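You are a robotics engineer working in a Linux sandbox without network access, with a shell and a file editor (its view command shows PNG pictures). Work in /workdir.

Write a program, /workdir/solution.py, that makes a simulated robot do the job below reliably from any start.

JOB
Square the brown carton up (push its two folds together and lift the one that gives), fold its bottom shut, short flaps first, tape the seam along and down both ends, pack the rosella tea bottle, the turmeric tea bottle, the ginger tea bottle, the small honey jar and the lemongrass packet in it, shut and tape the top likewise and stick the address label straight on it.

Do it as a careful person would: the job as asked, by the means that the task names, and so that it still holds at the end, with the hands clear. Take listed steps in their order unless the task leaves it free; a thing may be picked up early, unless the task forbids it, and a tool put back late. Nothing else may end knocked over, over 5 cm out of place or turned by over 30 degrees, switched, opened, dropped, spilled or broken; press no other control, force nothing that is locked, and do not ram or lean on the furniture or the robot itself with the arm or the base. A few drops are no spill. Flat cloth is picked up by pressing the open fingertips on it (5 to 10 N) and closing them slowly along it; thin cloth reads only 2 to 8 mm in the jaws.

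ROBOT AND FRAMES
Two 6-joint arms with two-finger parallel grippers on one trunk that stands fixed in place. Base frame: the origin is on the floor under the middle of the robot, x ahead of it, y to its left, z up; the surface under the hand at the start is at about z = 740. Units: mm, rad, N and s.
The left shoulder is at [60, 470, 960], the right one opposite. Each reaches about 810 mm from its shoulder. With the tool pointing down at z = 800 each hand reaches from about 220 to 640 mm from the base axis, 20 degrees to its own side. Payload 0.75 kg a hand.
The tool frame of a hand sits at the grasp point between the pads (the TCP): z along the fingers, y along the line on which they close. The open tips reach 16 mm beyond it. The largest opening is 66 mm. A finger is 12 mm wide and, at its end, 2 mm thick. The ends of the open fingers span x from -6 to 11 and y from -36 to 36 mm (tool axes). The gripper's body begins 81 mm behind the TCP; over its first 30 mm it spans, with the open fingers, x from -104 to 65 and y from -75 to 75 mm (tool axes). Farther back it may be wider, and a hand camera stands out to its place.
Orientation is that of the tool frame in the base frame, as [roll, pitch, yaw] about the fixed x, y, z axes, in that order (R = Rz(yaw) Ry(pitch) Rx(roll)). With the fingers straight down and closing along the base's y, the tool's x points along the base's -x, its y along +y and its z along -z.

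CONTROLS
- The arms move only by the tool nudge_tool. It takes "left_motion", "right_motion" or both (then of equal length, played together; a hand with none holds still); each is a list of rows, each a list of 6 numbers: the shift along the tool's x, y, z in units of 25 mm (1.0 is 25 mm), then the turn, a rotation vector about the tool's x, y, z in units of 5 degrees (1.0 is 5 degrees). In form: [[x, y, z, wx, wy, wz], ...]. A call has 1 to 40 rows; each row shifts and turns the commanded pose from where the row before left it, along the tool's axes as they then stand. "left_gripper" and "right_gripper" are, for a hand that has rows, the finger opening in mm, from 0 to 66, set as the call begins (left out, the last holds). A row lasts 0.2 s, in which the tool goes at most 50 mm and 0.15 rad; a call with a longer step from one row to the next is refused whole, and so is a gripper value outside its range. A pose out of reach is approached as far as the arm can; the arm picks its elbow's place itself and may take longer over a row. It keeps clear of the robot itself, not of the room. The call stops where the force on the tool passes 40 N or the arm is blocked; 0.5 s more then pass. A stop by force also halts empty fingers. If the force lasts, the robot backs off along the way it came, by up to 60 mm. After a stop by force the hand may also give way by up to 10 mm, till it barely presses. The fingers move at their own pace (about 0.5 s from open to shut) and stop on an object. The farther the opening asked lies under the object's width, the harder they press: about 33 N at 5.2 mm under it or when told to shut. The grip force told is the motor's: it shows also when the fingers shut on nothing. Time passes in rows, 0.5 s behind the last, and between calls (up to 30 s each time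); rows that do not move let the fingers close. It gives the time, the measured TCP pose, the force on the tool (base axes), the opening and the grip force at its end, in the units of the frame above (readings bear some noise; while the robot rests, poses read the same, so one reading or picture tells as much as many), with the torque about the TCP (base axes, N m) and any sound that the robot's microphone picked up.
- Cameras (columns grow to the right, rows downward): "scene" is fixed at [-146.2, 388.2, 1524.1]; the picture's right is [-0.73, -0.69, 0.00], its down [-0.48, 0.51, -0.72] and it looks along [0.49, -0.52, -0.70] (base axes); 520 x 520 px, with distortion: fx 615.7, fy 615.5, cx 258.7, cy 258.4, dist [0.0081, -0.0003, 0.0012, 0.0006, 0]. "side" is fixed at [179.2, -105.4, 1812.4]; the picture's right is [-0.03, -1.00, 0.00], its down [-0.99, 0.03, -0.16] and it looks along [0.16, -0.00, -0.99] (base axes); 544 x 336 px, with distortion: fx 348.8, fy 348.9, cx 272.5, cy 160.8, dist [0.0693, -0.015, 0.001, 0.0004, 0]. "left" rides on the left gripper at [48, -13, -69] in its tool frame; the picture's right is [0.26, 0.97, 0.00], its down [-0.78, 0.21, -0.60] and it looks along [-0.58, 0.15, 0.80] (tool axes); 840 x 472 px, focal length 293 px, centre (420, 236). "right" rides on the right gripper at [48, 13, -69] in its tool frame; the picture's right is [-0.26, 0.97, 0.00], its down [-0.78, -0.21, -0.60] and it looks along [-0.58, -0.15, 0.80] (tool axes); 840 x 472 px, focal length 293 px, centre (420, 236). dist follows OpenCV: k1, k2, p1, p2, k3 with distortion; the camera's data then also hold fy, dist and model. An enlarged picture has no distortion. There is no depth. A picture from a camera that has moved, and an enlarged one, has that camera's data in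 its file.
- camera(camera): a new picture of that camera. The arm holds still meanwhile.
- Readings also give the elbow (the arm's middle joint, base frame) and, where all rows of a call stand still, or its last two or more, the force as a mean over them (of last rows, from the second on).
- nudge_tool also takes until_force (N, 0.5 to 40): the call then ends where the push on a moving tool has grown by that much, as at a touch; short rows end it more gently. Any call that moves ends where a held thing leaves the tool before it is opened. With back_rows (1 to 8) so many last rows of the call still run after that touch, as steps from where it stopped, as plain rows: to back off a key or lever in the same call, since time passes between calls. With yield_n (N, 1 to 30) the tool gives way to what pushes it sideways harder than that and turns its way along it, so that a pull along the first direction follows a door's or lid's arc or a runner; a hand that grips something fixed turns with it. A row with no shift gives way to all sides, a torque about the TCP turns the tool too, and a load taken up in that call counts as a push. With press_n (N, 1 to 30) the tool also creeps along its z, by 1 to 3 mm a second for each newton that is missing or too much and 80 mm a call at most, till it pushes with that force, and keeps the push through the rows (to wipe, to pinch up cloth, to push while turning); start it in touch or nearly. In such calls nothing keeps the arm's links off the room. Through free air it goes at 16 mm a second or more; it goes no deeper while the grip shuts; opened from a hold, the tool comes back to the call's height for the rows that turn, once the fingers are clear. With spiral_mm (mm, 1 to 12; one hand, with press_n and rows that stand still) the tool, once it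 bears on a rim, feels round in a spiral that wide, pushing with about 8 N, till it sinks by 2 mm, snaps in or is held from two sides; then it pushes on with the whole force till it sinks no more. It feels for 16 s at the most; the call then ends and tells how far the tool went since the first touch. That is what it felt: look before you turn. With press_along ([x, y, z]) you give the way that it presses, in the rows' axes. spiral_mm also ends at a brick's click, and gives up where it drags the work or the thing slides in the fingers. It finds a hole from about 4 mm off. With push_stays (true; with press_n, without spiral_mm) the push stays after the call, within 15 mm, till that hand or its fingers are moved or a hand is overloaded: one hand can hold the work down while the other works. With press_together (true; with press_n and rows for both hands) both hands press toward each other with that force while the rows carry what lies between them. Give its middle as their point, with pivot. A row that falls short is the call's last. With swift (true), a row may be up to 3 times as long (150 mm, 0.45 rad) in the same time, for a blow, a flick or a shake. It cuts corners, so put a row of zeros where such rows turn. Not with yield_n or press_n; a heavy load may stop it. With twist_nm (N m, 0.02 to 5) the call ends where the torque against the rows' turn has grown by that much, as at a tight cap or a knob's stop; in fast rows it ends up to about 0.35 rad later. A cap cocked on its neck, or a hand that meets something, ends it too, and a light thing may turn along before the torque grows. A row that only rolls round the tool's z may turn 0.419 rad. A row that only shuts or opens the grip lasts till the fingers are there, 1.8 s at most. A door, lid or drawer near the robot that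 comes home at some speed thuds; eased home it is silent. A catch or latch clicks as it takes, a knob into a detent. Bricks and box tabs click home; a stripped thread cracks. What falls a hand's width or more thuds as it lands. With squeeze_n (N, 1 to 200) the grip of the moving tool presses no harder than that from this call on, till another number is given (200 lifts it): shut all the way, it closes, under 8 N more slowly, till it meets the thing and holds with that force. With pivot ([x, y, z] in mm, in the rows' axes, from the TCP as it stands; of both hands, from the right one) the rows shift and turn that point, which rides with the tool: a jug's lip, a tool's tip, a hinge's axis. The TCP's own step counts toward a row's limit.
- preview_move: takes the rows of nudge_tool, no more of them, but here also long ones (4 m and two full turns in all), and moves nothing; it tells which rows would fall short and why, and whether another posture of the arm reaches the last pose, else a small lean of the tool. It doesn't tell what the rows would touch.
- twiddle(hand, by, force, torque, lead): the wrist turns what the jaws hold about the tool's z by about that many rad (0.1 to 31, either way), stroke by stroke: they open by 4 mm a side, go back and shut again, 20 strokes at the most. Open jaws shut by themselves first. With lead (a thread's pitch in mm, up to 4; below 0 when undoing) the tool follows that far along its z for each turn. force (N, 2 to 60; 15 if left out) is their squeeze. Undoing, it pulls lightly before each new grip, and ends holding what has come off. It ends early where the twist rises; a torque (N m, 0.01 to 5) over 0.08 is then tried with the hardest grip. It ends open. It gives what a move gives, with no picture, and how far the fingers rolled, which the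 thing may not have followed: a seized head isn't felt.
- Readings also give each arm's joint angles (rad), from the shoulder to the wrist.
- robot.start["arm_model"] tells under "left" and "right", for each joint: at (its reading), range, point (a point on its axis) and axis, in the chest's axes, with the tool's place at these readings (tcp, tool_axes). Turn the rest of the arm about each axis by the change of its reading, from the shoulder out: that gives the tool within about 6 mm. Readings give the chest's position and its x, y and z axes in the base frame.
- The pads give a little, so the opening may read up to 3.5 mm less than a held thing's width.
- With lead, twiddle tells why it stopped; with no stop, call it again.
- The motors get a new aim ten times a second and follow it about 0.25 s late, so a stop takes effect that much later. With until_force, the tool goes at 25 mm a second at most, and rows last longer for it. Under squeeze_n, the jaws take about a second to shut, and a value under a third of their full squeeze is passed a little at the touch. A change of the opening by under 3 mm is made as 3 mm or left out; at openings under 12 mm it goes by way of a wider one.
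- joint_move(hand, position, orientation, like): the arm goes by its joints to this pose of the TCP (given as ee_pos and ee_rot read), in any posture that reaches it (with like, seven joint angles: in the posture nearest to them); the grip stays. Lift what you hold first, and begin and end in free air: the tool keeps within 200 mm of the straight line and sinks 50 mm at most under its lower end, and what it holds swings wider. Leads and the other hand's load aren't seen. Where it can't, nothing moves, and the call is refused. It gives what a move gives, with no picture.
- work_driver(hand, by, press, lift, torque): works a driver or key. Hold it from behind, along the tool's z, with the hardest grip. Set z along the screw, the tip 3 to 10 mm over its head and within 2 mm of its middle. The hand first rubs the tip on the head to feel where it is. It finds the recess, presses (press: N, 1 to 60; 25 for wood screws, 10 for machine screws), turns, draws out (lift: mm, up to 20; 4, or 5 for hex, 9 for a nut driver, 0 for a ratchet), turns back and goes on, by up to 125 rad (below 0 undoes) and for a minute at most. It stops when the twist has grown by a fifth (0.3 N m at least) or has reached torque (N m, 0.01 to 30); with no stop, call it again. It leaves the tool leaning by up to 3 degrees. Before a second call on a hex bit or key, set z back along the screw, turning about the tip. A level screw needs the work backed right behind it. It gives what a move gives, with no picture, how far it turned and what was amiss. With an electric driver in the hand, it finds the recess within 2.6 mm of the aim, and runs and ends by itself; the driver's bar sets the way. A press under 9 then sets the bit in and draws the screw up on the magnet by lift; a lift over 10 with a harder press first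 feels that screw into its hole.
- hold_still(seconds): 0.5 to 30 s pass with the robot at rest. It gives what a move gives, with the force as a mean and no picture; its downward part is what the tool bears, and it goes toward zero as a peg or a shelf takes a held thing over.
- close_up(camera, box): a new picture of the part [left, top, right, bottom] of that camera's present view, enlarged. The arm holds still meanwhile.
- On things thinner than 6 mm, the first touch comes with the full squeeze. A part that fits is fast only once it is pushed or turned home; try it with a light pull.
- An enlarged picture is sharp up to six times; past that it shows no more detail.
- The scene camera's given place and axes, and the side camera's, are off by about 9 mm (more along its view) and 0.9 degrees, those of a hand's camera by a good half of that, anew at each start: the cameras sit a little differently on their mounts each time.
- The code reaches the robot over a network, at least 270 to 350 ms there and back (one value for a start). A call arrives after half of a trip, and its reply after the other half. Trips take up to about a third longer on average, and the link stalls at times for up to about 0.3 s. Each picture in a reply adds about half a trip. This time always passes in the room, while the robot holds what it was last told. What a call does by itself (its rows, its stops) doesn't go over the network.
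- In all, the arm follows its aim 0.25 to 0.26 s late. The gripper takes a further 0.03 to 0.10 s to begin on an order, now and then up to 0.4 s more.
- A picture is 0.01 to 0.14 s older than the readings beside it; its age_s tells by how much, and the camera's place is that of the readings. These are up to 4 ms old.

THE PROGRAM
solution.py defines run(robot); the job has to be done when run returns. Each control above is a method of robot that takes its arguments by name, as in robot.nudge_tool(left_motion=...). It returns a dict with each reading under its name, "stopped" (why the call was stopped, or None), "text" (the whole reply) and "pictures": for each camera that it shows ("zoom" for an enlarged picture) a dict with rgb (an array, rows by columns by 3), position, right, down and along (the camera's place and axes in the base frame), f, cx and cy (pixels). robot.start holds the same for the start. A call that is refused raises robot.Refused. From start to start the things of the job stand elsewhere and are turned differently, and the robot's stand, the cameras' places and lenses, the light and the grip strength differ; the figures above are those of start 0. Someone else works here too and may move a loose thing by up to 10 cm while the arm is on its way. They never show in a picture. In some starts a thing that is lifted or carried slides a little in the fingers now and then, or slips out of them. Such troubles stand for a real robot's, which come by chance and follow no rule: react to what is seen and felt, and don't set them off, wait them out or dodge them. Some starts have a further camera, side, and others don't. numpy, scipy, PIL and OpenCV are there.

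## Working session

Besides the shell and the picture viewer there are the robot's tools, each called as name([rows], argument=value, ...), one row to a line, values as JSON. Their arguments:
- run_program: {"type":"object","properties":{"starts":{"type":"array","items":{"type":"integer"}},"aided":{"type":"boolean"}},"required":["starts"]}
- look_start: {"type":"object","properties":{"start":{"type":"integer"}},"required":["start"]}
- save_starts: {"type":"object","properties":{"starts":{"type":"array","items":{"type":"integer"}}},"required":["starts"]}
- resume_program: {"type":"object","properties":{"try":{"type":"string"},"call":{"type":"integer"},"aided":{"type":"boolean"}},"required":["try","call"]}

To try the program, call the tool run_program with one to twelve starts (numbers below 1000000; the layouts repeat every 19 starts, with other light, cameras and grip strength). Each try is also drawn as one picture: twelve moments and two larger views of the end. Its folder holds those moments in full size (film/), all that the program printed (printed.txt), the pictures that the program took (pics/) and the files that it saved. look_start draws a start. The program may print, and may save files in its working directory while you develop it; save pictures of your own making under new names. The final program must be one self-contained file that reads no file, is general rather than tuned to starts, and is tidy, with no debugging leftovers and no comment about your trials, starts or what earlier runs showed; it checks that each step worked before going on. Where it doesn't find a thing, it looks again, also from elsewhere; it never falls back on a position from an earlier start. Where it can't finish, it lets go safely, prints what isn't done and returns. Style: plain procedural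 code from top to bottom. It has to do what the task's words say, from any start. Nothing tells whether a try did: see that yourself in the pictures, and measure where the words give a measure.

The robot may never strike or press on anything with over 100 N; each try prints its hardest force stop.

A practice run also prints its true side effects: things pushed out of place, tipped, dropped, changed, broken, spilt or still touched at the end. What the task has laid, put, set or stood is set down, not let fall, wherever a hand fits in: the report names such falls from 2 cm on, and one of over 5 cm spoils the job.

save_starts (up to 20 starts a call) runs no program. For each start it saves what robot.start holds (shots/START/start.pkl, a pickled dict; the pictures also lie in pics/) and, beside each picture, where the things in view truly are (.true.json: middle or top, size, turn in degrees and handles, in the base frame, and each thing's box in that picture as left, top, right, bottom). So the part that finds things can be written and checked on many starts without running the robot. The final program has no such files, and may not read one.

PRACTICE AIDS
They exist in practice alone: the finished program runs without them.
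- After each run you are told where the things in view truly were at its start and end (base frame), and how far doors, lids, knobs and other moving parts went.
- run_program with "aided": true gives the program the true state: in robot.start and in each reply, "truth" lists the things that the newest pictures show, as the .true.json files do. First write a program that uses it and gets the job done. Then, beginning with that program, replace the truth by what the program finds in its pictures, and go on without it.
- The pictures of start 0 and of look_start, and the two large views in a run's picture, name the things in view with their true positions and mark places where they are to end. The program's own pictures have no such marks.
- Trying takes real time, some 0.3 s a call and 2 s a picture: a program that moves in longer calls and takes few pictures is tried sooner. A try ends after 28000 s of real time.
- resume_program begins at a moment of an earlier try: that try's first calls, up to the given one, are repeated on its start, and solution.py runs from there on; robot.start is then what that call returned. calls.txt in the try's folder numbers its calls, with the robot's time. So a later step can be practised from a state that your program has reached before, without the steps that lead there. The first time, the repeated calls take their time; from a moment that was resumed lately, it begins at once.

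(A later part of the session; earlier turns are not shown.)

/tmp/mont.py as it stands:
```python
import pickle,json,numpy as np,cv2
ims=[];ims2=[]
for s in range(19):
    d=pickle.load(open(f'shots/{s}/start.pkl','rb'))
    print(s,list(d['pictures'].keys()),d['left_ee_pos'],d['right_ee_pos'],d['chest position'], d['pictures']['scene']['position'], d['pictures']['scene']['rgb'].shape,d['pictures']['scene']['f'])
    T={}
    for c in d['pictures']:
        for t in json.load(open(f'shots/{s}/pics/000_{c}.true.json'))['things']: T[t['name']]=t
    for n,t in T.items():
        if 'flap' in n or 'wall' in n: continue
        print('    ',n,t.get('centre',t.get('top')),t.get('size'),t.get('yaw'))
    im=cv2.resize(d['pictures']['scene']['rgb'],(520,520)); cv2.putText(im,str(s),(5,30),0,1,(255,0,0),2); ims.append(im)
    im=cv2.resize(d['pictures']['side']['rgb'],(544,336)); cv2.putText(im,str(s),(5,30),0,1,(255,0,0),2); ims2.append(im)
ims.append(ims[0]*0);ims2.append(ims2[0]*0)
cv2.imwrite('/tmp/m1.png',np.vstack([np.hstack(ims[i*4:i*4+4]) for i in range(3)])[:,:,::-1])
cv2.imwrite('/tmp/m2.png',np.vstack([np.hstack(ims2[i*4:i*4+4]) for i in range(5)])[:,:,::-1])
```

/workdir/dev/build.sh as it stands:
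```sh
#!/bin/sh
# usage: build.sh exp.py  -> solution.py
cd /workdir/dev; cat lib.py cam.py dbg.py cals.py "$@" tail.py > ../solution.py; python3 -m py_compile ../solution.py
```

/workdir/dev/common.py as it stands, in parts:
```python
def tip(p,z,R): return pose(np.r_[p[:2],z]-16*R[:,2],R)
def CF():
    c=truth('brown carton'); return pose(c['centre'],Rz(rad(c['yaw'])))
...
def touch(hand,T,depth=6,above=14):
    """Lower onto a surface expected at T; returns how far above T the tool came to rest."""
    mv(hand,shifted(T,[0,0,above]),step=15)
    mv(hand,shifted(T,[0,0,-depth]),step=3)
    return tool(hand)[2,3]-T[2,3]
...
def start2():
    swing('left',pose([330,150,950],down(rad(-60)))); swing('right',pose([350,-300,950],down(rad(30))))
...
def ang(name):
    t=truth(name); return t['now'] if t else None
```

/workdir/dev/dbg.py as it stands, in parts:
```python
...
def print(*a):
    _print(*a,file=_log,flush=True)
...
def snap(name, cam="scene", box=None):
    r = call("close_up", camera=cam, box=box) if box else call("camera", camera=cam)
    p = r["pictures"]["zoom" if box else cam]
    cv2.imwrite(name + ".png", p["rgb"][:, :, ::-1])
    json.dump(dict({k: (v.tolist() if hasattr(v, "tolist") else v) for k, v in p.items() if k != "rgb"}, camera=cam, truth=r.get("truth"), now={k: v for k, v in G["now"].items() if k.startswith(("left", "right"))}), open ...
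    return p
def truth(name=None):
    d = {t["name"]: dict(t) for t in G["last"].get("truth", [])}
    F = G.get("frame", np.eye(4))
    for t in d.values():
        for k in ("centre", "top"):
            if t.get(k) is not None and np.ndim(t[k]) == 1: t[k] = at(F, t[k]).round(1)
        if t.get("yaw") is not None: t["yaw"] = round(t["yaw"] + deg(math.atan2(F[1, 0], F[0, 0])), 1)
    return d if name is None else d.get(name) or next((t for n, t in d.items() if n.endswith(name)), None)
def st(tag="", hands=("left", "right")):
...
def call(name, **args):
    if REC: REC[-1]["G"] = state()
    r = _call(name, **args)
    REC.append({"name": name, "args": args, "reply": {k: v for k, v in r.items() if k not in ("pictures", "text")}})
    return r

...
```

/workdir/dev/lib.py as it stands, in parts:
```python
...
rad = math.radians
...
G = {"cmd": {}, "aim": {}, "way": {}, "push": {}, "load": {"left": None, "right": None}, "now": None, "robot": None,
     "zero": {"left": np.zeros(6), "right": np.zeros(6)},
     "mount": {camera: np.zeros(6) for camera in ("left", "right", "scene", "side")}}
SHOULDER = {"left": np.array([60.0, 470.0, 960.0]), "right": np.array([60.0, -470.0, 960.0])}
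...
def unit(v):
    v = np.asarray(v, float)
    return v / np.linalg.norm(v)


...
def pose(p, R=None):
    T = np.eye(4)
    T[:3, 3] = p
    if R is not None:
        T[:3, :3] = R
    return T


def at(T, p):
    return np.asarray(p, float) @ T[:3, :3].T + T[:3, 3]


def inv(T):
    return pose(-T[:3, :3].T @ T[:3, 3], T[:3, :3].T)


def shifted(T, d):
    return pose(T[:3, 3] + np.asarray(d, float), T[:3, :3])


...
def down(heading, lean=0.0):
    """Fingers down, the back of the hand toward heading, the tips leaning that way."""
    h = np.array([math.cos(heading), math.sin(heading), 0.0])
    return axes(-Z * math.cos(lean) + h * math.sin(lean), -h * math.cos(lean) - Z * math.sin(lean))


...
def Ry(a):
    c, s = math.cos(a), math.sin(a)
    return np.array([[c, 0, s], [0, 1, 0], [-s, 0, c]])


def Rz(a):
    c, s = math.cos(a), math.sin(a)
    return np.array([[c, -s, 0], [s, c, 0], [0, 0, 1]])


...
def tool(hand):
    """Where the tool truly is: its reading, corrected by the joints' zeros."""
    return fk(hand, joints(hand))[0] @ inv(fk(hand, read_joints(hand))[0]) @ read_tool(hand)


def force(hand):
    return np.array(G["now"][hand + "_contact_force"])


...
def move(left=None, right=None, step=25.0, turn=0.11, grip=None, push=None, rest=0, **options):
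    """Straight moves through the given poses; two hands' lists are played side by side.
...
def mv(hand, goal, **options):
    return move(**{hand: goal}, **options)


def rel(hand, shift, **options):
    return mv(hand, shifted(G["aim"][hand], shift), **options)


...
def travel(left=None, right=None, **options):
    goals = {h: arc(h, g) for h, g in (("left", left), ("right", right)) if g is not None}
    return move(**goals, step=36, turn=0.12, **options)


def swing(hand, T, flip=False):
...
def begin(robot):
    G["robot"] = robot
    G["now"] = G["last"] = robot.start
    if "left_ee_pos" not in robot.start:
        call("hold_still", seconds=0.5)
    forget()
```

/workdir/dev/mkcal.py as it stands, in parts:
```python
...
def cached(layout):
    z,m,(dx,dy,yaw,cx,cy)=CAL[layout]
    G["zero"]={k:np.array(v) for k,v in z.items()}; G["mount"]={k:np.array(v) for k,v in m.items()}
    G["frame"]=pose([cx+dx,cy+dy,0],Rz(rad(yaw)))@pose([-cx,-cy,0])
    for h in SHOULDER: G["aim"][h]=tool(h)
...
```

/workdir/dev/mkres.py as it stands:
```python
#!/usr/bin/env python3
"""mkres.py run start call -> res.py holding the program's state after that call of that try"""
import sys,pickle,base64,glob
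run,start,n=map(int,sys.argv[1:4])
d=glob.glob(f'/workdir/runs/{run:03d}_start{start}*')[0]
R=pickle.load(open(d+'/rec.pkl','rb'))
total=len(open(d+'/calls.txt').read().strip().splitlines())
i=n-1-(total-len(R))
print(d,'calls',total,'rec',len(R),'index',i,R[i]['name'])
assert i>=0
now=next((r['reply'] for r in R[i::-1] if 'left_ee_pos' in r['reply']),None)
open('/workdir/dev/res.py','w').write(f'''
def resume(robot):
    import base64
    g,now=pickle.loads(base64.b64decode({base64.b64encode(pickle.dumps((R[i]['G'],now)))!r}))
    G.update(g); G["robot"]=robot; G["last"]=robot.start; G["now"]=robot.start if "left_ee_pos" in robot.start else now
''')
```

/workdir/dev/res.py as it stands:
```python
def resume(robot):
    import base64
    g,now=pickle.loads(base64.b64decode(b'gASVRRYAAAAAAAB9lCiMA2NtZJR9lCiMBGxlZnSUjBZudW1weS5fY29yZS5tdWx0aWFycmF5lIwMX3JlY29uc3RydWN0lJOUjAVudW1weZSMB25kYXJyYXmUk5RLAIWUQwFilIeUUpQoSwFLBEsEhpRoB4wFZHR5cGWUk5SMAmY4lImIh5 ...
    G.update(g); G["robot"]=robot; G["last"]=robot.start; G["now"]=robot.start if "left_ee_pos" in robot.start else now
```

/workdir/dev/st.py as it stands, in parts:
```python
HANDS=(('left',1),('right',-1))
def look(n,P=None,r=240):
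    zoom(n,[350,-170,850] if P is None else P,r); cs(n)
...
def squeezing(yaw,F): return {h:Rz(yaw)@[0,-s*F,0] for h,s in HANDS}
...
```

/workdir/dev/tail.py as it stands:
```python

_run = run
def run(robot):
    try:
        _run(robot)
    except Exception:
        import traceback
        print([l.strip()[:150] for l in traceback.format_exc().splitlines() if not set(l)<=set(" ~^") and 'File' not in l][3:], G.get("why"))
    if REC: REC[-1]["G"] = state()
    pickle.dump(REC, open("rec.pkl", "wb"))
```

resume_program(try="027_start14", call=31, aided=true)

```text
start 14: the program ran to its end; ended at 77 s after 16 calls; force stops 0; side effects: order carton right is still touched; order carton left is still touched; picture: runs/037_start14/film.png
truly, at the start (base frame, mm): brown carton middle [363.0, -75.0, 742.0], turned -90.0 degrees; rosella tea bottle middle [421.0, 278.0, 795.0], turned 113.0 degrees; brown carton inside top [303.0, -75.0, 818.0], turned -90.0 degrees; turmeric tea bottle middle [247.0, 180.0, 795.0], turned -92.0 degrees; ginger tea bottle middle [251.0, 255.0, 795.0], turned -106.0 degrees; small honey jar middle [316.0, 140.0, 772.0], turned 88.0 degrees; lemongrass packet middle [334.0, 259.0, 770.0], turned 87.0 degrees; address label middle [478.0, 175.0, 815.0], turned -90.0 degrees; brown carton left wall middle [363.0, -40.0, 748.0], turned to 2.0 degrees (shut 90.0, open 0.0); brown carton left bottom flap middle [263.0, -40.0, 748.0], turned to 0.0 degrees (shut 90.0, open 0.0); brown carton front bottom flap middle [259.0, -75.0, 742.0], turned to 0.0 degrees (shut 90.0, open 0.0); brown carton left top flap middle [463.0, -40.0, 748.0], turned to 0.0 degrees (shut 90.0, open 0.0); brown carton front top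 flap middle [467.0, -75.0, 742.0], turned to 0.0 degrees (shut 90.0, open 0.0); brown carton back wall middle [363.0, -225.0, 751.0], turned to 178.0 degrees (shut 90.0, open 0.0); brown carton back bottom flap middle [259.0, -225.0, 751.0], turned to 0.0 degrees (shut 90.0, open 0.0); brown carton back top flap middle [467.0, -225.0, 751.0], turned to 0.0 degrees (shut 90.0, open 0.0)
truly, at the end (base frame, mm): brown carton middle [364.0, -203.0, 742.0], turned -94.0 degrees; rosella tea bottle middle [421.0, 278.0, 795.0], turned 113.0 degrees; brown carton inside top [304.0, -199.0, 818.0], turned -94.0 degrees; turmeric tea bottle middle [247.0, 180.0, 795.0], turned -92.0 degrees; ginger tea bottle middle [251.0, 255.0, 795.0], turned -106.0 degrees; small honey jar middle [316.0, 140.0, 772.0], turned 88.0 degrees; lemongrass packet middle [334.0, 259.0, 770.0], turned 87.0 degrees; address label middle [478.0, 175.0, 815.0], turned -90.0 degrees; brown carton left wall middle [371.0, -98.0, 819.0], turned to 84.5 degrees (shut 90.0, open 0.0); brown carton right wall middle [356.0, -321.0, 818.0], turned to 84.5 degrees (shut 90.0, open 0.0); brown carton left bottom flap middle [271.0, -91.0, 819.0], turned to 0.0 degrees (shut 90.0, open 0.0); brown carton right bottom flap middle [256.0, -315.0, 818.0], turned to -0.0 degrees (shut 90.0, open 0.0); brown carton left top flap middle [471.0, -105.0, 819.0], turned to 0.0 degrees (shut 90.0, open 0.0); brown carton right top flap middle [456.0, -328.0, 818.0], turned to -0.0 degrees (shut 90.0, open 0.0); brown carton back wall middle [363.0, -217.0, 895.0], turned to 95.5 degrees (shut 90.0, open 0.0); blue tape gun middle [372.0, -471.0, 769.0], turned 10.0 degrees
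truly, parts that move: brown carton left wall turns from 90 (shut) to 0 (open) degrees: 2 at the start, 2 to 84.9 on the way, 84.5 at the end; brown carton left bottom flap turns from 90 (shut) to 0 (open) degrees: 0 at the start, 0 to 0 on the way, 0 at the end; brown carton front bottom flap turns from 90 (shut) to 0 (open) degrees: 0 at the start, 0 to 0 on the way, 0 at the end; brown carton left top flap turns from 90 (shut) to 0 (open) degrees: 0 at the start, 0 to 0 on the way, 0 at the end; brown carton front top flap turns from 90 (shut) to 0 (open) degrees: 0 at the start, 0 to 0 on the way, 0 at the end; brown carton back wall turns from 90 (shut) to 0 (open) degrees: 178 at the start, 95.1 to 178 on the way, 95.5 at the end; brown carton back bottom flap turns from 90 (shut) to 0 (open) degrees: 0 at the start, 0 to 0.1 on the way, 0.1 at the end; brown carton back top flap turns from 90 (shut) to 0 (open) degrees: 0 at the start, 0 to 0.1 on the way, 0.1 at the end
```

```bash
cd /workdir/dev; ./log;  ./mont.py -c 2 -w 840 l0 r0 l3 r3
```

```text
## /workdir/runs/037_start14
start t=61 |l [387 2 827] e=[0. 0. 0.] F=[6 -7 -5] g=0 |r [364 -361 933] e=[0. 0. 0.] F=[1 0 -5] g=0
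 C=[369 -203 742] -93.2/0 bt=0.1 lw=84.9 rw=84.9
near t=67 |l [364 -78 840] e=[-1.9 0.9 -0.7] F=[-4 8 4] g=66 |r [351 -345 841] e=[-0.6 -1.2 0.2] F=[4 -2 -6] g=66
 C=[369 -203 742] -93.2/0 lw=84.9 rw=84.9
113 t=68 |l [366 -81 839] e=[-0.3 0.6 -1.8] F=[-6 8 3] g=66 |r [352 -341 841] e=[-0. -0.5 0.2] F=[5 -2 -3] g=66
 C=[369 -203 742] -93.2/0 lw=84.9 rw=84.9
 C=[369 -203 742] -93.2/0 lw=84.9 rw=84.9
111 t=71 |l [365 -83 839] e=[-0.6 1.2 -1.9] F=[-5 8 3] g=66 |r [351 -341 841] e=[-0.4 -1.6 0.1] F=[5 -2 -4] g=66
 C=[369 -203 742] -93.2/0 lw=84.9 rw=84.9
 C=[369 -203 742] -93.2/0 lw=84.9 rw=84.9
109 t=74 |l [366 -84 839] e=[0.6 1.6 -1.7] F=[-5 8 3] g=66 |r [352 -339 840] e=[0.5 -2.1 0.1] F=[2 -2 -3] g=66
 C=[369 -203 742] -93.2/0 lw=84.7 rw=84.7
 C=[369 -203 742] -93.2/0 lw=84.7 rw=84.7
107 t=76 |l [369 -85 839] e=[3.5 3.3 -1.6] F=[-3 7 4] g=66 |r [353 -339 840] e=[1.2 -4.3 -0.3] F=[3 -4 -4] g=66
 C=[369 -203 742] -93.2/0 lw=84.5 rw=84.5
 C=[369 -203 742] -93.2/0 lw=84.5 rw=84.5
['/workdir/runs/037_start14'] 4
```

View /tmp/a.png

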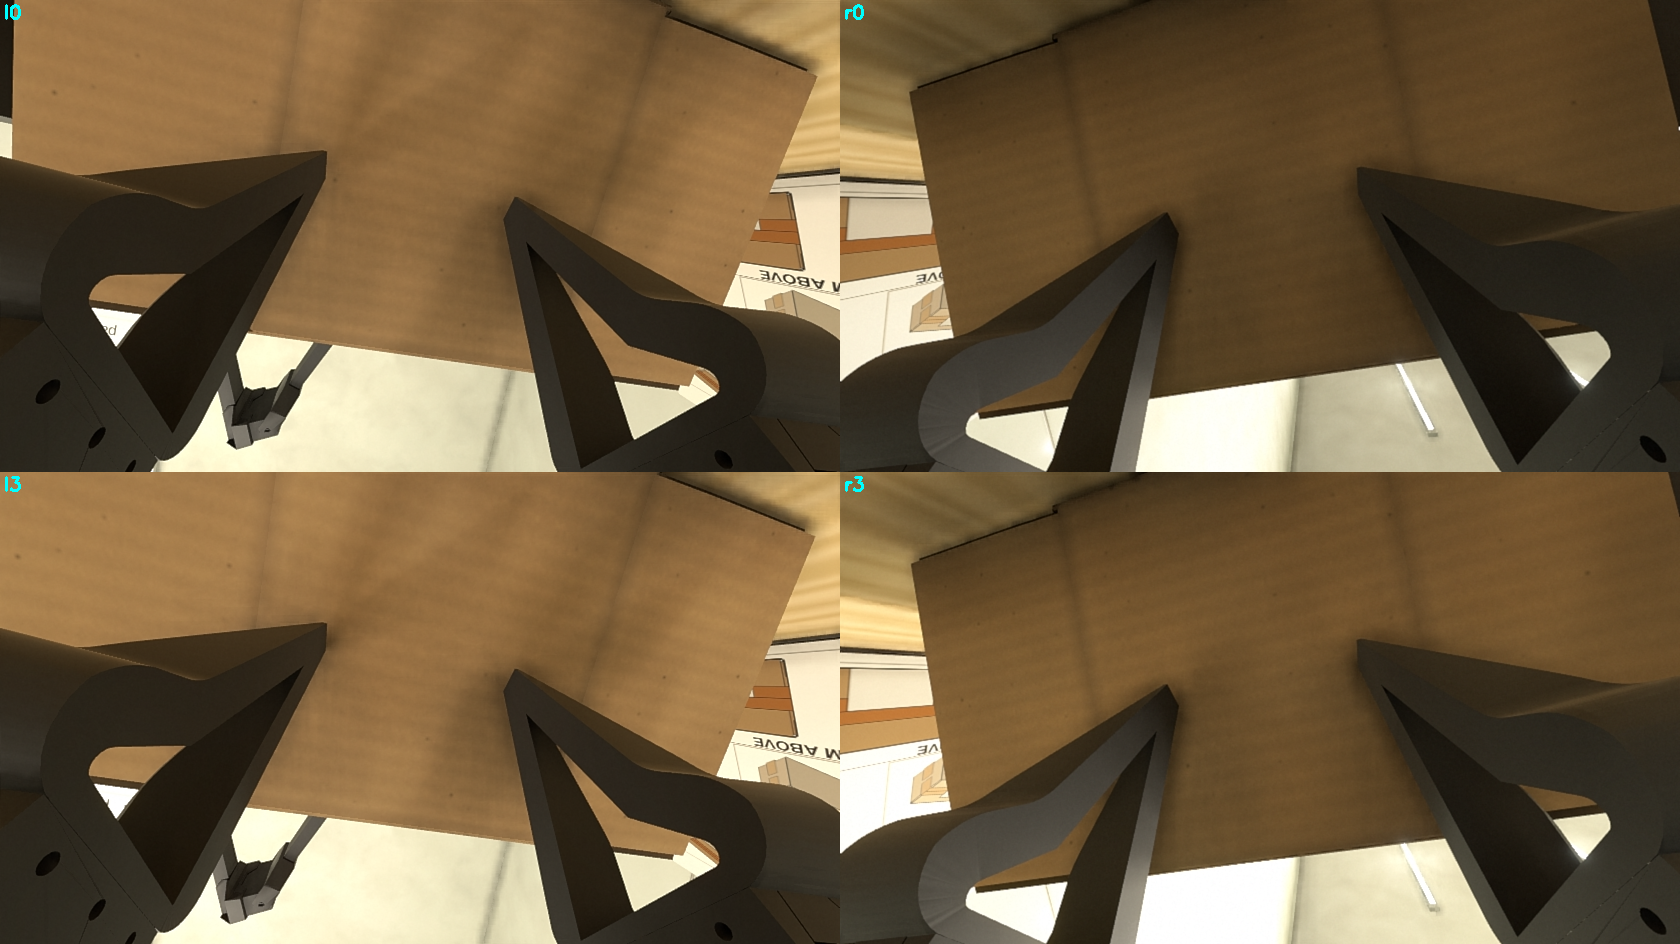

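```bash
cd /workdir/dev; ./mkres.py 37 14 $(wc -l < ../runs/037_start14/calls.txt); tail -3 ../runs/037_start14/calls.txt | cut -c1-150; cat > e18.py <<'EOF'
def walls(tag):
    d=truth(); print(tag,*[f"{n[13:14]}={d[n]['centre'].round().astype(int)}" for n in ('brown carton left wall','brown carton right wall','brown carton back wall') if n in d],d['brown carton']['centre'].round(),d['brown carton']['yaw'],d['brown carton']['tilt'],ang('left wall'))
def run(robot):
    resume(robot); call('hold_still',seconds=0.5); st('start'); walls('')
    for k in range(6):
        move(**{h:shifted(G['aim'][h],[0,0,5]) for h in SHOULDER},step=2.5); st(k); walls('')
    call('hold_still',seconds=3); walls('held'); look('z1'); snap('l','left'); snap('r','right')
EOF
./build.sh common.py sq.py st.py res.py e18.py; wc -l ../runs/037_start14/calls.txt
```

```text
/workdir/runs/037_start14 calls 47 rec 16 index 15 camera
45 76.1 s nudge_tool
46 76.5 s camera
47 77.0 s camera
47 ../runs/037_start14/calls.txt
```

resume_program(try="037_start14", call=47, aided=true)

```text
start 14: the program ran to its end; ended at 93 s after 12 calls; force stops 0; side effects: order carton right is still touched; order carton left is still touched; picture: runs/038_start14/film.png
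truly, at the start (base frame, mm): brown carton middle [363.0, -75.0, 742.0], turned -90.0 degrees; rosella tea bottle middle [421.0, 278.0, 795.0], turned 113.0 degrees; brown carton inside top [303.0, -75.0, 818.0], turned -90.0 degrees; turmeric tea bottle middle [247.0, 180.0, 795.0], turned -92.0 degrees; ginger tea bottle middle [251.0, 255.0, 795.0], turned -106.0 degrees; small honey jar middle [316.0, 140.0, 772.0], turned 88.0 degrees; lemongrass packet middle [334.0, 259.0, 770.0], turned 87.0 degrees; address label middle [478.0, 175.0, 815.0], turned -90.0 degrees; brown carton left wall middle [363.0, -40.0, 748.0], turned to 2.0 degrees (shut 90.0, open 0.0); brown carton left bottom flap middle [263.0, -40.0, 748.0], turned to 0.0 degrees (shut 90.0, open 0.0); brown carton front bottom flap middle [259.0, -75.0, 742.0], turned to 0.0 degrees (shut 90.0, open 0.0); brown carton left top flap middle [463.0, -40.0, 748.0], turned to 0.0 degrees (shut 90.0, open 0.0); brown carton front top flap middle [467.0, -75.0, 742.0], turned to 0.0 degrees (shut 90.0, open 0.0); brown carton back wall middle [363.0, -225.0, 751.0], turned to 178.0 degrees (shut 90.0, open 0.0); brown carton back bottom flap middle [259.0, -225.0, 751.0], turned to 0.0 degrees (shut 90.0, open 0.0); brown carton back top flap middle [467.0, -225.0, 751.0], turned to 0.0 degrees (shut 90.0, open 0.0)
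truly, at the end (base frame, mm): brown carton middle [364.0, -199.0, 742.0], turned -94.0 degrees; rosella tea bottle middle [421.0, 278.0, 795.0], turned 113.0 degrees; turmeric tea bottle middle [247.0, 180.0, 795.0], turned -92.0 degrees; ginger tea bottle middle [251.0, 255.0, 795.0], turned -106.0 degrees; small honey jar middle [316.0, 140.0, 772.0], turned 88.0 degrees; lemongrass packet middle [334.0, 259.0, 770.0], turned 87.0 degrees; address label middle [478.0, 175.0, 815.0], turned -90.0 degrees; brown carton left wall middle [371.0, -94.0, 819.0], turned to 84.3 degrees (shut 90.0, open 0.0); brown carton right wall middle [357.0, -317.0, 818.0], turned to 84.3 degrees (shut 90.0, open 0.0); brown carton right bottom flap middle [257.0, -311.0, 818.0], turned to -0.0 degrees (shut 90.0, open 0.0); brown carton left bottom flap middle [271.0, -88.0, 819.0], turned to 0.0 degrees (shut 90.0, open 0.0); brown carton left top flap middle [471.0, -101.0, 819.0], turned to 0.0 degrees (shut 90.0, open 0.0); brown carton right top flap middle [457.0, -324.0, 818.0], turned to -0.0 degrees (shut 90.0, open 0.0); brown carton back wall middle [364.0, -213.0, 895.0], turned to 95.7 degrees (shut 90.0, open 0.0); brown carton back bottom flap middle [260.0, -206.0, 895.0], turned to 0.1 degrees (shut 90.0, open 0.0); blue tape gun middle [372.0, -471.0, 769.0], turned 10.0 degrees
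truly, parts that move: brown carton left wall turns from 90 (shut) to 0 (open) degrees: 2 at the start, 2 to 84.9 on the way, 84.3 at the end; brown carton left bottom flap turns from 90 (shut) to 0 (open) degrees: 0 at the start, 0 to 0 on the way, 0 at the end; brown carton front bottom flap turns from 90 (shut) to 0 (open) degrees: 0 at the start, 0 to 0 on the way, 0 at the end; brown carton left top flap turns from 90 (shut) to 0 (open) degrees: 0 at the start, 0 to 0 on the way, 0 at the end; brown carton front top flap turns from 90 (shut) to 0 (open) degrees: 0 at the start, 0 to 0 on the way, 0 at the end; brown carton back wall turns from 90 (shut) to 0 (open) degrees: 178 at the start, 95.1 to 178 on the way, 95.7 at the end; brown carton back bottom flap turns from 90 (shut) to 0 (open) degrees: 0 at the start, 0 to 0.1 on the way, 0.1 at the end; brown carton back top flap turns from 90 (shut) to 0 (open) degrees: 0 at the start, 0 to 0.1 on the way, 0.1 at the end
```

```bash
cd /workdir/dev; ./log
```

```text
## /workdir/runs/038_start14
start t=79 |l [371 -84 839] e=[5.3 3.6 -1.3] F=[-2 6 2] g=66 |r [353 -339 840] e=[1.1 -4.4 -0.3] F=[2 -3 -3] g=66
 l=[375 -98 819] r=[363 -322 818] b=[368 -218 895] [369. -204. 742.] -93.2 0 84.5
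0 t=80 |l [372 -85 845] e=[5.8 3.2 -0.7] F=[2 0 -7] g=66 |r [352 -339 843] e=[0.5 -4.1 -1.9] F=[2 -4 -6] g=66
 l=[375 -98 819] r=[363 -322 818] b=[368 -216 895] [369. -202. 742.] -93.2 0 84.5
1 t=81 |l [373 -84 852] e=[6.9 3.5 1.3] F=[4 -4 -6] g=66 |r [352 -338 848] e=[-0.3 -3.5 -2.5] F=[2 -2 -6] g=66
 l=[375 -97 819] r=[363 -321 818] b=[368 -216 895] [369. -202. 742.] -93.2 0 84.4
2 t=82 |l [372 -84 856] e=[6.3 3.7 0.4] F=[4 -4 -5] g=66 |r [352 -338 854] e=[-0.3 -3.5 -1.8] F=[3 -4 -6] g=66
 l=[375 -96 819] r=[364 -320 818] b=[368 -216 895] [369. -200. 742.] -93.2 0 84.4
3 t=84 |l [371 -84 859] e=[5.6 4. -0.9] F=[2 0 -5] g=66 |r [351 -338 858] e=[-1.1 -3.2 -1.9] F=[1 -2 -6] g=66
 l=[375 -95 819] r=[364 -319 818] b=[368 -214 895] [369. -200. 742.] -93.2 0 84.4
4 t=85 |l [372 -84 866] e=[6.2 3.6 0.5] F=[4 -1 -5] g=66 |r [351 -338 863] e=[-1. -3.4 -2.6] F=[1 -3 -5] g=66
 l=[375 -95 819] r=[364 -319 818] b=[370 -214 895] [370. -200. 742.] -93.2 0 84.3
5 t=86 |l [372 -84 870] e=[6. 4.2 -0.4] F=[1 2 -5] g=66 |r [351 -338 869] e=[-0.9 -3.2 -1.7] F=[2 -4 -7] g=66
 l=[375 -94 819] r=[364 -318 818] b=[368 -214 895] [369. -200. 742.] -93.2 0 84.3
held l=[375 -94 819] r=[364 -318 818] b=[370 -214 895] [369. -200. 742.] -93.2 0 84.3
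z1 C=[369 -199 742] -93.2/0 bb=0.1 lw=84.3 rw=84.3
```

```bash
cd /workdir/dev; ./mkres.py 27 14 31; cat > e19.py <<'EOF'
def walls(tag):
    d=truth(); print(tag,*[f"{n[13:14]}={d[n]['centre'].round().astype(int)}" for n in ('brown carton left wall','brown carton right wall','brown carton back wall') if n in d],d['brown carton']['centre'].round(),d['brown carton']['yaw'],d['brown carton']['tilt'],ang('left wall'))
def clamp(c,yaw,phi,inc,off,half,skew):
    B=Rz(yaw)@Ry(phi); out={}
    for h,s in HANDS:
        R=B@Ry(skew)@down(-s*math.pi/2,math.pi/2-inc)@Rz(math.pi)
        out[h]=pose(c+B@(np.array(off)+[0,s*half,0])-R@[6,0,15.3],R)
    return out
def run(robot):
    resume(robot); cached(14); call('hold_still',seconds=0.5)
    t=truth('brown carton'); yaw=rad(t['yaw']+90); th=rad(ang('left wall') or 90)
    off=np.array([0,0,45.]); inc=rad(25); sk=0
    c=np.array(t['centre'])+Rz(yaw)@[0,-120*math.cos(th),75]
    a=clamp(c,yaw,0,inc,off,140,sk)
    rel('left',[0,20,130]); rel('right',[0,-30,40])
    for h in a: swing(h,shifted(a[h],[0,0,110]))
    move(**a,grip=0); move(**clamp(c,yaw,0,inc,off,116,sk),step=8); st('near'); walls('')
    move(**clamp(c,yaw,0,inc,off,112,sk),step=2); st('touch'); walls('')
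    for F in (2,4):
        move(**clamp(c,yaw,0,inc,off,112,sk),push=squeezing(yaw,F),rest=4); st(F); walls('')
    look('z1')
    for k in range(1,5):
        move(**clamp(c+[0,0,8*k],yaw,0,inc,off,112,sk),push=squeezing(yaw,F),step=3); st(k); walls('')
    look('z2')
EOF
./build.sh common.py sq.py st.py res.py e19.py && ./dry.py 27 14 31
```

```text
/workdir/runs/027_start14 calls 51 rec 51 index 30 close_up
dry: calls 14 time 85 | last: z2 C=[ 369 -203  742] -93.2/0 bb=0.1 bt=0.1 lw=84.9 rw=84.9
```

resume_program(try="027_start14", call=31, aided=true)

```text
start 14: the program ran to its end; ended at 87 s after 17 calls; force stops 0; side effects: order carton right is still touched; order carton left is still touched; picture: runs/039_start14/film.png
truly, at the start (base frame, mm): brown carton middle [363.0, -75.0, 742.0], turned -90.0 degrees; rosella tea bottle middle [421.0, 278.0, 795.0], turned 113.0 degrees; brown carton inside top [303.0, -75.0, 818.0], turned -90.0 degrees; turmeric tea bottle middle [247.0, 180.0, 795.0], turned -92.0 degrees; ginger tea bottle middle [251.0, 255.0, 795.0], turned -106.0 degrees; small honey jar middle [316.0, 140.0, 772.0], turned 88.0 degrees; lemongrass packet middle [334.0, 259.0, 770.0], turned 87.0 degrees; address label middle [478.0, 175.0, 815.0], turned -90.0 degrees; brown carton left wall middle [363.0, -40.0, 748.0], turned to 2.0 degrees (shut 90.0, open 0.0); brown carton left bottom flap middle [263.0, -40.0, 748.0], turned to 0.0 degrees (shut 90.0, open 0.0); brown carton front bottom flap middle [259.0, -75.0, 742.0], turned to 0.0 degrees (shut 90.0, open 0.0); brown carton left top flap middle [463.0, -40.0, 748.0], turned to 0.0 degrees (shut 90.0, open 0.0); brown carton front top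 flap middle [467.0, -75.0, 742.0], turned to 0.0 degrees (shut 90.0, open 0.0); brown carton back wall middle [363.0, -225.0, 751.0], turned to 178.0 degrees (shut 90.0, open 0.0); brown carton back bottom flap middle [259.0, -225.0, 751.0], turned to 0.0 degrees (shut 90.0, open 0.0); brown carton back top flap middle [467.0, -225.0, 751.0], turned to 0.0 degrees (shut 90.0, open 0.0)
truly, at the end (base frame, mm): brown carton middle [361.0, -187.0, 763.0], turned -93.0 degrees; rosella tea bottle middle [421.0, 278.0, 795.0], turned 113.0 degrees; turmeric tea bottle middle [247.0, 180.0, 795.0], turned -92.0 degrees; ginger tea bottle middle [251.0, 255.0, 795.0], turned -106.0 degrees; small honey jar middle [316.0, 140.0, 772.0], turned 88.0 degrees; lemongrass packet middle [334.0, 259.0, 770.0], turned 87.0 degrees; address label middle [478.0, 175.0, 815.0], turned -90.0 degrees; brown carton right wall middle [354.0, -312.0, 855.0], turned to 70.0 degrees (shut 90.0, open 0.0); brown carton left wall middle [366.0, -91.0, 822.0], turned to 70.0 degrees (shut 90.0, open 0.0); brown carton right top flap middle [453.0, -317.0, 855.0], turned to -0.0 degrees (shut 90.0, open 0.0); brown carton right bottom flap middle [254.0, -307.0, 854.0], turned to -0.0 degrees (shut 90.0, open 0.0); brown carton left top flap middle [465.0, -96.0, 823.0], turned to 0.0 degrees (shut 90.0, open 0.0); brown carton left bottom flap middle [266.0, -86.0, 822.0], turned to 0.0 degrees (shut 90.0, open 0.0); brown carton back wall middle [358.0, -216.0, 914.0], turned to 110.0 degrees (shut 90.0, open 0.0); brown carton back top flap middle [462.0, -221.0, 914.0], turned to 0.1 degrees (shut 90.0, open 0.0); brown carton back bottom flap middle [255.0, -210.0, 913.0], turned to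 0.1 degrees (shut 90.0, open 0.0)
truly, parts that move: brown carton left wall turns from 90 (shut) to 0 (open) degrees: 2 at the start, 2 to 84.9 on the way, 70 at the end; brown carton left bottom flap turns from 90 (shut) to 0 (open) degrees: 0 at the start, 0 to 0 on the way, 0 at the end; brown carton front bottom flap turns from 90 (shut) to 0 (open) degrees: 0 at the start, 0 to 0 on the way, 0 at the end; brown carton left top flap turns from 90 (shut) to 0 (open) degrees: 0 at the start, 0 to 0 on the way, 0 at the end; brown carton front top flap turns from 90 (shut) to 0 (open) degrees: 0 at the start, 0 to 0 on the way, 0 at the end; brown carton back wall turns from 90 (shut) to 0 (open) degrees: 178 at the start, 95.1 to 178 on the way, 110 at the end; brown carton back bottom flap turns from 90 (shut) to 0 (open) degrees: 0 at the start, 0 to 0.1 on the way, 0.1 at the end; brown carton back top flap turns from 90 (shut) to 0 (open) degrees: 0 at the start, 0 to 0.1 on the way, 0.1 at the end
```

```bash
cd /workdir/dev; ./log
```

```text
## /workdir/runs/039_start14
near t=74 |l [374 -81 862] e=[-1.7 0.7 -0.6] F=[-5 8 3] g=0 |r [361 -347 864] e=[-0.5 -0.8 0.7] F=[5 -2 -5] g=0
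 l=[376 -98 819] r=[362 -322 818] b=[368 -216 895] [369. -204. 742.] -93.2 0 84.9
touch t=76 |l [379 -84 860] e=[2.8 2.4 -2.5] F=[-4 8 4] g=0 |r [363 -345 863] e=[1.4 -3. 0.3] F=[2 -3 -4] g=0
 l=[376 -97 819] r=[362 -321 818] b=[368 -216 895] [369. -202. 742.] -93.2 0 84.8
2 t=78 |l [380 -83 861] e=[4.2 2.5 -2.5] F=[-3 7 3] g=0 |r [362 -345 863] e=[0.6 -2.7 0.1] F=[0 -4 -2] g=0
 l=[376 -97 819] r=[362 -321 818] b=[368 -216 895] [369. -202. 742.] -93.2 0 84.8
4 t=80 |l [380 -84 861] e=[4.4 2.3 -2.2] F=[0 6 2] g=0 |r [362 -345 863] e=[0.6 -2.7 0.1] F=[-2 -6 -3] g=0
 l=[376 -97 819] r=[362 -321 818] b=[368 -216 895] [369. -202. 742.] -93.2 0 84.8
z1 C=[369 -202 742] -93.2/0 bt=0.1 lw=84.8 rw=84.8
1 t=82 |l [381 -84 874] e=[5.2 1.5 3.] F=[6 -2 -5] g=0 |r [362 -345 869] e=[0.6 -2.7 -1.9] F=[5 -6 -6] g=0
 l=[376 -97 819] r=[362 -321 821] b=[368 -216 896] [369. -202. 743.] -93.2 1 84.2
2 t=84 |l [380 -84 880] e=[4.5 1.5 1.3] F=[5 -1 -5] g=0 |r [362 -345 877] e=[0.7 -2.6 -1.7] F=[4 -6 -6] g=0
 l=[376 -97 819] r=[362 -321 822] b=[368 -214 897] [369. -202. 744.] -93.2 1 84.1
3 t=85 |l [380 -84 889] e=[3.8 1.8 1.5] F=[3 0 -5] g=0 |r [362 -345 885] e=[0.4 -2.2 -2.] F=[2 -5 -6] g=0
 l=[376 -91 818] r=[365 -315 820] b=[370 -214 895] [370. -192. 743.] -93.2 1 81.1
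4 t=87 |l [373 -88 892] e=[-3.3 -2.1 -2.6] F=[1 2 -6] g=0 |r [359 -341 894] e=[-2.5 1.8 -0.9] F=[0 -2 -5] g=0
 l=[369 -92 822] r=[360 -313 855] b=[364 -217 914] [366. -188. 763.] -92.2 9 70.0
z2 C=[366 -187 763] -92.2/9 bt=0.1 lw=70 rw=70
```

```bash
cd /workdir/dev; cat > e20.py <<'EOF'
def run(robot):
    begin(robot); cached(14); start2(); rel('left',[0,100,50])
    for name,P,F in (('short wall',(-20,0),3),('short wall',(-20,0),8),('long wall',(150,0),3),('long wall',(150,0),8),('short flap',(-20,100),8),('long flap',(150,100),8)):
        C=CF(); R=down(rad(50),rad(15)); T=pose(at(C,[*P,10])-R@[6,0,15.3],R)
        travel(right=shifted(T,[0,0,40]),grip=0); d=touch('right',T,3)
        T=shifted(T,[0,0,d]); mv('right',T,push=[0,0,-F],rest=3); print(name,F,'touch',round(d,1))
        u=unit(np.cross(Z,T[:3,3]-SHOULDER['right'])); loc=at(inv(C),T[:3,3])
        for k in (15,30):
            mv('right',shifted(T,-u*k),push=[0,0,-F],step=4); p=tool('right')[:3,3]-T[:3,3]; print('  ',k,'tip',round(-p@u,1),'card',round(-(at(CF(),loc)-T[:3,3])@u,1),'F',round(force('right')@u,1),force('right')[2])
        rel('right',[0,0,30])
EOF
./build.sh common.py e20.py && ./dry.py 14
```

```text
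dry: calls 45 time 84 | last:    30 tip 30.6 card 0.0 F -0.2 0.1
```

run_program(starts=[14], aided=true)

```text
start 14: the program ran to its end; ended at 78 s after 45 calls; force stops 0; side effects: none; picture: runs/040_start14/film.png
truly, at the start (base frame, mm): brown carton middle [363.0, -75.0, 742.0], turned -90.0 degrees; rosella tea bottle middle [421.0, 278.0, 795.0], turned 113.0 degrees; brown carton inside top [303.0, -75.0, 818.0], turned -90.0 degrees; turmeric tea bottle middle [247.0, 180.0, 795.0], turned -92.0 degrees; ginger tea bottle middle [251.0, 255.0, 795.0], turned -106.0 degrees; small honey jar middle [316.0, 140.0, 772.0], turned 88.0 degrees; lemongrass packet middle [334.0, 259.0, 770.0], turned 87.0 degrees; address label middle [478.0, 175.0, 815.0], turned -90.0 degrees; brown carton left wall middle [363.0, -40.0, 748.0], turned to 2.0 degrees (shut 90.0, open 0.0); brown carton left bottom flap middle [263.0, -40.0, 748.0], turned to 0.0 degrees (shut 90.0, open 0.0); brown carton front bottom flap middle [259.0, -75.0, 742.0], turned to 0.0 degrees (shut 90.0, open 0.0); brown carton left top flap middle [463.0, -40.0, 748.0], turned to 0.0 degrees (shut 90.0, open 0.0); brown carton front top flap middle [467.0, -75.0, 742.0], turned to 0.0 degrees (shut 90.0, open 0.0); brown carton back wall middle [363.0, -225.0, 751.0], turned to 178.0 degrees (shut 90.0, open 0.0); brown carton back bottom flap middle [259.0, -225.0, 751.0], turned to 0.0 degrees (shut 90.0, open 0.0); brown carton back top flap middle [467.0, -225.0, 751.0], turned to 0.0 degrees (shut 90.0, open 0.0)
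truly, at the end (base frame, mm): brown carton middle [407.0, -132.0, 742.0], turned -93.0 degrees; rosella tea bottle middle [421.0, 278.0, 795.0], turned 113.0 degrees; brown carton inside top [348.0, -129.0, 818.0], turned -93.0 degrees; turmeric tea bottle middle [247.0, 180.0, 795.0], turned -92.0 degrees; ginger tea bottle middle [251.0, 255.0, 795.0], turned -106.0 degrees; small honey jar middle [316.0, 140.0, 772.0], turned 88.0 degrees; lemongrass packet middle [334.0, 259.0, 770.0], turned 87.0 degrees; address label middle [478.0, 175.0, 815.0], turned -90.0 degrees; brown carton back top flap middle [503.0, -287.0, 751.0], turned to 0.4 degrees (shut 90.0, open 0.0); brown carton back wall middle [399.0, -282.0, 751.0], turned to 178.0 degrees (shut 90.0, open 0.0); brown carton front top flap middle [511.0, -137.0, 742.0], turned to 0.0 degrees (shut 90.0, open 0.0); blue tape gun middle [372.0, -471.0, 769.0], turned 10.0 degrees; brown carton left top flap middle [509.0, -102.0, 748.0], turned to 0.4 degrees (shut 90.0, open 0.0); brown carton back bottom flap middle [296.0, -276.0, 751.0], turned to 0.0 degrees (shut 90.0, open 0.0); brown carton left wall middle [409.0, -97.0, 748.0], turned to 2.0 degrees (shut 90.0, open 0.0); leaflet middle [747.0, -150.0, 873.0], turned -90.0 degrees
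truly, parts that move: brown carton left wall turns from 90 (shut) to 0 (open) degrees: 2 at the start, 2 to 2 on the way, 2 at the end; brown carton left bottom flap turns from 90 (shut) to 0 (open) degrees: 0 at the start, 0 to 0 on the way, 0 at the end; brown carton front bottom flap turns from 90 (shut) to 0 (open) degrees: 0 at the start, 0 to 0 on the way, 0 at the end; brown carton left top flap turns from 90 (shut) to 0 (open) degrees: 0 at the start, 0 to 0.4 on the way, 0.4 at the end; brown carton front top flap turns from 90 (shut) to 0 (open) degrees: 0 at the start, 0 to 0 on the way, 0 at the end; brown carton back wall turns from 90 (shut) to 0 (open) degrees: 178 at the start, 178 to 178 on the way, 178 at the end; brown carton back bottom flap turns from 90 (shut) to 0 (open) degrees: 0 at the start, 0 to 0 on the way, 0 at the end; brown carton back top flap turns from 90 (shut) to 0 (open) degrees: 0 at the start, 0 to 0.4 on the way, 0.4 at the end
```

```bash
cd /workdir/dev; ./log
```

```text
## /workdir/runs/040_start14
short wall 3 touch -0.6
 15 tip 9.1 card 2.8 F 1.7 -0.4
 30 tip 22.9 card 6.1 F 1.8 8.7
short wall 8 touch -0.2
 15 tip 1.2 card 2.6 F 3.4 4.4
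 30 tip 10.0 card 9.5 F 5.5 15.9
long wall 3 touch 0.2
 15 tip 13.4 card 3.6 F 1.5 3.0
 30 tip 24.7 card 12.0 F 2.9 6.0
long wall 8 touch 0.4
 15 tip 2.8 card 3.4 F 6.2 14.1
 30 tip 13.9 card 13.9 F 7.5 14.7
short flap 8 touch -0.7
 15 tip 7.7 card 8.8 F 1.5 10.4
 30 tip 15.0 card 14.8 F 3.4 12.6
long flap 8 touch -0.2
 15 tip 3.2 card -0.8 F 2.8 14.0
 30 tip 8.1 card 4.1 F 6.6 13.7
```

```bash
cd /workdir/dev; cat > e21.py <<'EOF'
def walls(tag):
    d=truth(); print(tag,*[f"{n[13:14]}={d[n]['centre'].round().astype(int)}" for n in ('brown carton left wall','brown carton right wall','brown carton back wall') if n in d],d['brown carton']['centre'].round(),d['brown carton']['yaw'],d['brown carton']['tilt'],ang('left wall'))
def clamp(c,yaw,phi,inc,off,half,skew):
    B=Rz(yaw)@Ry(phi); out={}
    for h,s in HANDS:
        R=B@Ry(skew)@down(-s*math.pi/2,math.pi/2-inc)
        out[h]=pose(c+B@(np.array(off)+[0,s*half,0])-R@[-2,0,15.3],R)
    return out
def run(robot):
    resume(robot); cached(14); call('hold_still',seconds=0.5)
    rel('left',[0,20,60]); C=CF(); walls('T1')
    R=down(rad(30)); T=tip(at(C,[13,0,0]),897,R); travel(right=shifted(T,[0,0,40]),grip=0); d=touch('right',T,2); print(d); T=shifted(T,[0,0,d])
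    mv('right',T,push=[0,0,-6],rest=2); st('press',['right']); walls('')
    for k in (15,30): mv('right',shifted(T,[-k,0,0]),push=[0,0,-6],step=4); st(k,['right']); walls('')
    rel('right',[0,0,40]); walls('T2')
    def cl(half,dx=0,dy=0,dz=0):
        return clamp(c+[dx,dy,dz],yaw,0,rad(32),[0,0,0],half,0)
    t=truth('brown carton'); yaw=rad(t['yaw']+90); c=np.array(t['centre'])+Rz(yaw)@[0,-75*math.cos(rad(ang('left wall'))),75]
    travel(right=cl(140,dz=110)['right'],grip=66); mv('right',cl(140)['right']); mv('right',cl(113)['right'],step=6); st('near',['right']); walls('')
    for k in (1,2): mv('right',cl(113,8*k,20*k)['right'],step=3); st(k,['right']); walls('')
    mv('right',cl(140,16,40)['right']); walls('T4')
    t=truth('brown carton'); yaw=rad(t['yaw']+90); c=np.array(t['centre'])+Rz(yaw)@[0,-75*math.cos(rad(ang('left wall'))),75]
    travel(left=cl(140,dz=110)['left'],grip=66); move(**cl(140)); move(**cl(116),step=8); move(**cl(112),step=2); move(**cl(112),push=squeezing(yaw,3),rest=3); st('clamp'); walls('')
    for k in (1,2,3): move(**cl(112,8*k),push=squeezing(yaw,3),step=3); st(k); walls('')
EOF
./build.sh common.py sq.py st.py res.py e21.py && ./dry.py 27 14 31
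```

```text
dry: calls 23 time 106 | last:  l=[376 -98 819] r=[ 362 -322  818] b=[ 368 -216  895] [ 369. -204.  742.] -93.2 0 84.9
```

resume_program(try="027_start14", call=31, aided=true)

```text
start 14: the program ran to its end; ended at 106 s after 23 calls; force stops 0; side effects: order carton right is still touched; order carton left is still touched; picture: runs/041_start14/film.png
truly, at the start (base frame, mm): brown carton middle [363.0, -75.0, 742.0], turned -90.0 degrees; rosella tea bottle middle [421.0, 278.0, 795.0], turned 113.0 degrees; brown carton inside top [303.0, -75.0, 818.0], turned -90.0 degrees; turmeric tea bottle middle [247.0, 180.0, 795.0], turned -92.0 degrees; ginger tea bottle middle [251.0, 255.0, 795.0], turned -106.0 degrees; small honey jar middle [316.0, 140.0, 772.0], turned 88.0 degrees; lemongrass packet middle [334.0, 259.0, 770.0], turned 87.0 degrees; address label middle [478.0, 175.0, 815.0], turned -90.0 degrees; brown carton left wall middle [363.0, -40.0, 748.0], turned to 2.0 degrees (shut 90.0, open 0.0); brown carton left bottom flap middle [263.0, -40.0, 748.0], turned to 0.0 degrees (shut 90.0, open 0.0); brown carton front bottom flap middle [259.0, -75.0, 742.0], turned to 0.0 degrees (shut 90.0, open 0.0); brown carton left top flap middle [463.0, -40.0, 748.0], turned to 0.0 degrees (shut 90.0, open 0.0); brown carton front top flap middle [467.0, -75.0, 742.0], turned to 0.0 degrees (shut 90.0, open 0.0); brown carton back wall middle [363.0, -225.0, 751.0], turned to 178.0 degrees (shut 90.0, open 0.0); brown carton back bottom flap middle [259.0, -225.0, 751.0], turned to 0.0 degrees (shut 90.0, open 0.0); brown carton back top flap middle [467.0, -225.0, 751.0], turned to 0.0 degrees (shut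 90.0, open 0.0)
truly, at the end (base frame, mm): brown carton middle [351.0, -148.0, 750.0], turned -95.0 degrees; rosella tea bottle middle [421.0, 278.0, 795.0], turned 113.0 degrees; brown carton inside top [292.0, -138.0, 826.0], turned -95.0 degrees; turmeric tea bottle middle [247.0, 180.0, 795.0], turned -92.0 degrees; ginger tea bottle middle [251.0, 255.0, 795.0], turned -106.0 degrees; small honey jar middle [316.0, 140.0, 772.0], turned 88.0 degrees; lemongrass packet middle [334.0, 259.0, 770.0], turned 87.0 degrees; address label middle [478.0, 175.0, 815.0], turned -90.0 degrees; brown carton left wall middle [358.0, -58.0, 816.0], turned to 69.6 degrees (shut 90.0, open 0.0); brown carton right wall middle [340.0, -280.0, 831.0], turned to 69.6 degrees (shut 90.0, open 0.0); brown carton right top flap middle [440.0, -288.0, 831.0], turned to -0.0 degrees (shut 90.0, open 0.0); brown carton left top flap middle [458.0, -66.0, 816.0], turned to 0.0 degrees (shut 90.0, open 0.0); brown carton left bottom flap middle [258.0, -50.0, 816.0], turned to 0.0 degrees (shut 90.0, open 0.0); brown carton right bottom flap middle [240.0, -272.0, 831.0], turned to -0.0 degrees (shut 90.0, open 0.0); brown carton back wall middle [347.0, -189.0, 898.0], turned to 110.4 degrees (shut 90.0, open 0.0); brown carton back top flap middle [451.0, -198.0, 898.0], turned to 0.1 degrees (shut 90.0, open 0.0)
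truly, parts that move: brown carton left wall turns from 90 (shut) to 0 (open) degrees: 2 at the start, 2 to 85 on the way, 69.6 at the end; brown carton left bottom flap turns from 90 (shut) to 0 (open) degrees: 0 at the start, 0 to 0 on the way, 0 at the end; brown carton front bottom flap turns from 90 (shut) to 0 (open) degrees: 0 at the start, 0 to 0 on the way, 0 at the end; brown carton left top flap turns from 90 (shut) to 0 (open) degrees: 0 at the start, 0 to 0 on the way, 0 at the end; brown carton front top flap turns from 90 (shut) to 0 (open) degrees: 0 at the start, 0 to 0 on the way, 0 at the end; brown carton back wall turns from 90 (shut) to 0 (open) degrees: 178 at the start, 95 to 178 on the way, 110.4 at the end; brown carton back bottom flap turns from 90 (shut) to 0 (open) degrees: 0 at the start, 0 to 0.1 on the way, 0.1 at the end; brown carton back top flap turns from 90 (shut) to 0 (open) degrees: 0 at the start, 0 to 0.1 on the way, 0.1 at the end
```

```bash
cd /workdir/dev; ./log
```

```text
## /workdir/runs/041_start14
T1 l=[376 -98 819] r=[362 -322 818] b=[368 -216 895] [369. -204. 742.] -93.2 0 84.9
-0.858687134712909
press t=72 |r [368 -216 912] e=[-1. 0.7 -0.] F=[4 3 3] g=0
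 l=[376 -98 819] r=[362 -322 818] b=[368 -216 895] [369. -204. 742.] -93.2 0 85.0
15 t=74 |r [356 -222 912] e=[2.7 -5. -0.4] F=[7 3 4] g=0
 l=[369 -100 818] r=[352 -324 818] b=[360 -222 894] [361. -203. 742.] -94.2 0 82.3
30 t=75 |r [342 -221 911] e=[3.2 -4.4 -1.2] F=[8 3 4] g=0
 l=[357 -99 818] r=[340 -322 817] b=[348 -222 894] [349. -198. 742.] -94.2 0 80.9
T2 l=[357 -99 818] r=[340 -322 817] b=[348 -222 894] [349. -198. 742.] -94.2 0 80.9
near t=86 |r [340 -337 824] e=[0.7 -0.6 0.8] F=[4 -1 -5] g=66
 l=[359 -97 816] r=[344 -320 815] b=[350 -229 890] [353. -188. 742.] -93.2 0 74.0
1 t=89 |r [346 -318 822] e=[-1.5 -1.6 -1.3] F=[-4 -1 4] g=66
 l=[360 -79 816] r=[346 -302 815] b=[351 -210 890] [354. -170. 742.] -93.2 0 74.4
2 t=91 |r [354 -298 822] e=[-0.8 -1.4 -1.5] F=[-4 -2 4] g=66
 l=[361 -58 817] r=[348 -281 816] b=[353 -189 890] [356. -150. 742.] -94.2 0 74.9
T4 l=[361 -58 817] r=[348 -281 816] b=[353 -189 890] [356. -150. 742.] -94.2 0 74.9
clamp t=101 |l [363 -42 821] e=[0.1 1. -2.3] F=[-3 7 4] g=66 |r [345 -296 822] e=[0.6 -1.3 -1.1] F=[-2 -3 3] g=66
 l=[361 -58 816] r=[348 -281 819] b=[353 -189 892] [356. -150. 744.] -93.2 1 73.6
1 t=102 |l [369 -44 824] e=[-2.7 -0.7 0.5] F=[-6 9 4] g=66 |r [352 -296 822] e=[-1.3 -0.7 -1.] F=[-4 -2 3] g=66
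 l=[361 -59 816] r=[346 -281 825] b=[353 -190 894] [356. -150. 746.] -94.2 2 71.7
2 t=104 |l [376 -45 823] e=[-2.9 -1.9 0.] F=[-6 9 3] g=66 |r [359 -295 823] e=[-2.2 -0.3 -0.7] F=[-4 -2 2] g=66
 l=[361 -59 816] r=[346 -282 829] b=[352 -191 896] [356. -150. 749.] -94.2 4 69.9
3 t=106 |l [383 -45 824] e=[-4.5 -1.6 0.2] F=[-7 8 4] g=66 |r [367 -295 823] e=[-2.1 -0.2 -0.2] F=[-4 -2 3] g=66
 l=[361 -59 816] r=[346 -281 831] b=[352 -191 898] [356. -149. 750.] -94.2 4 69.6
```

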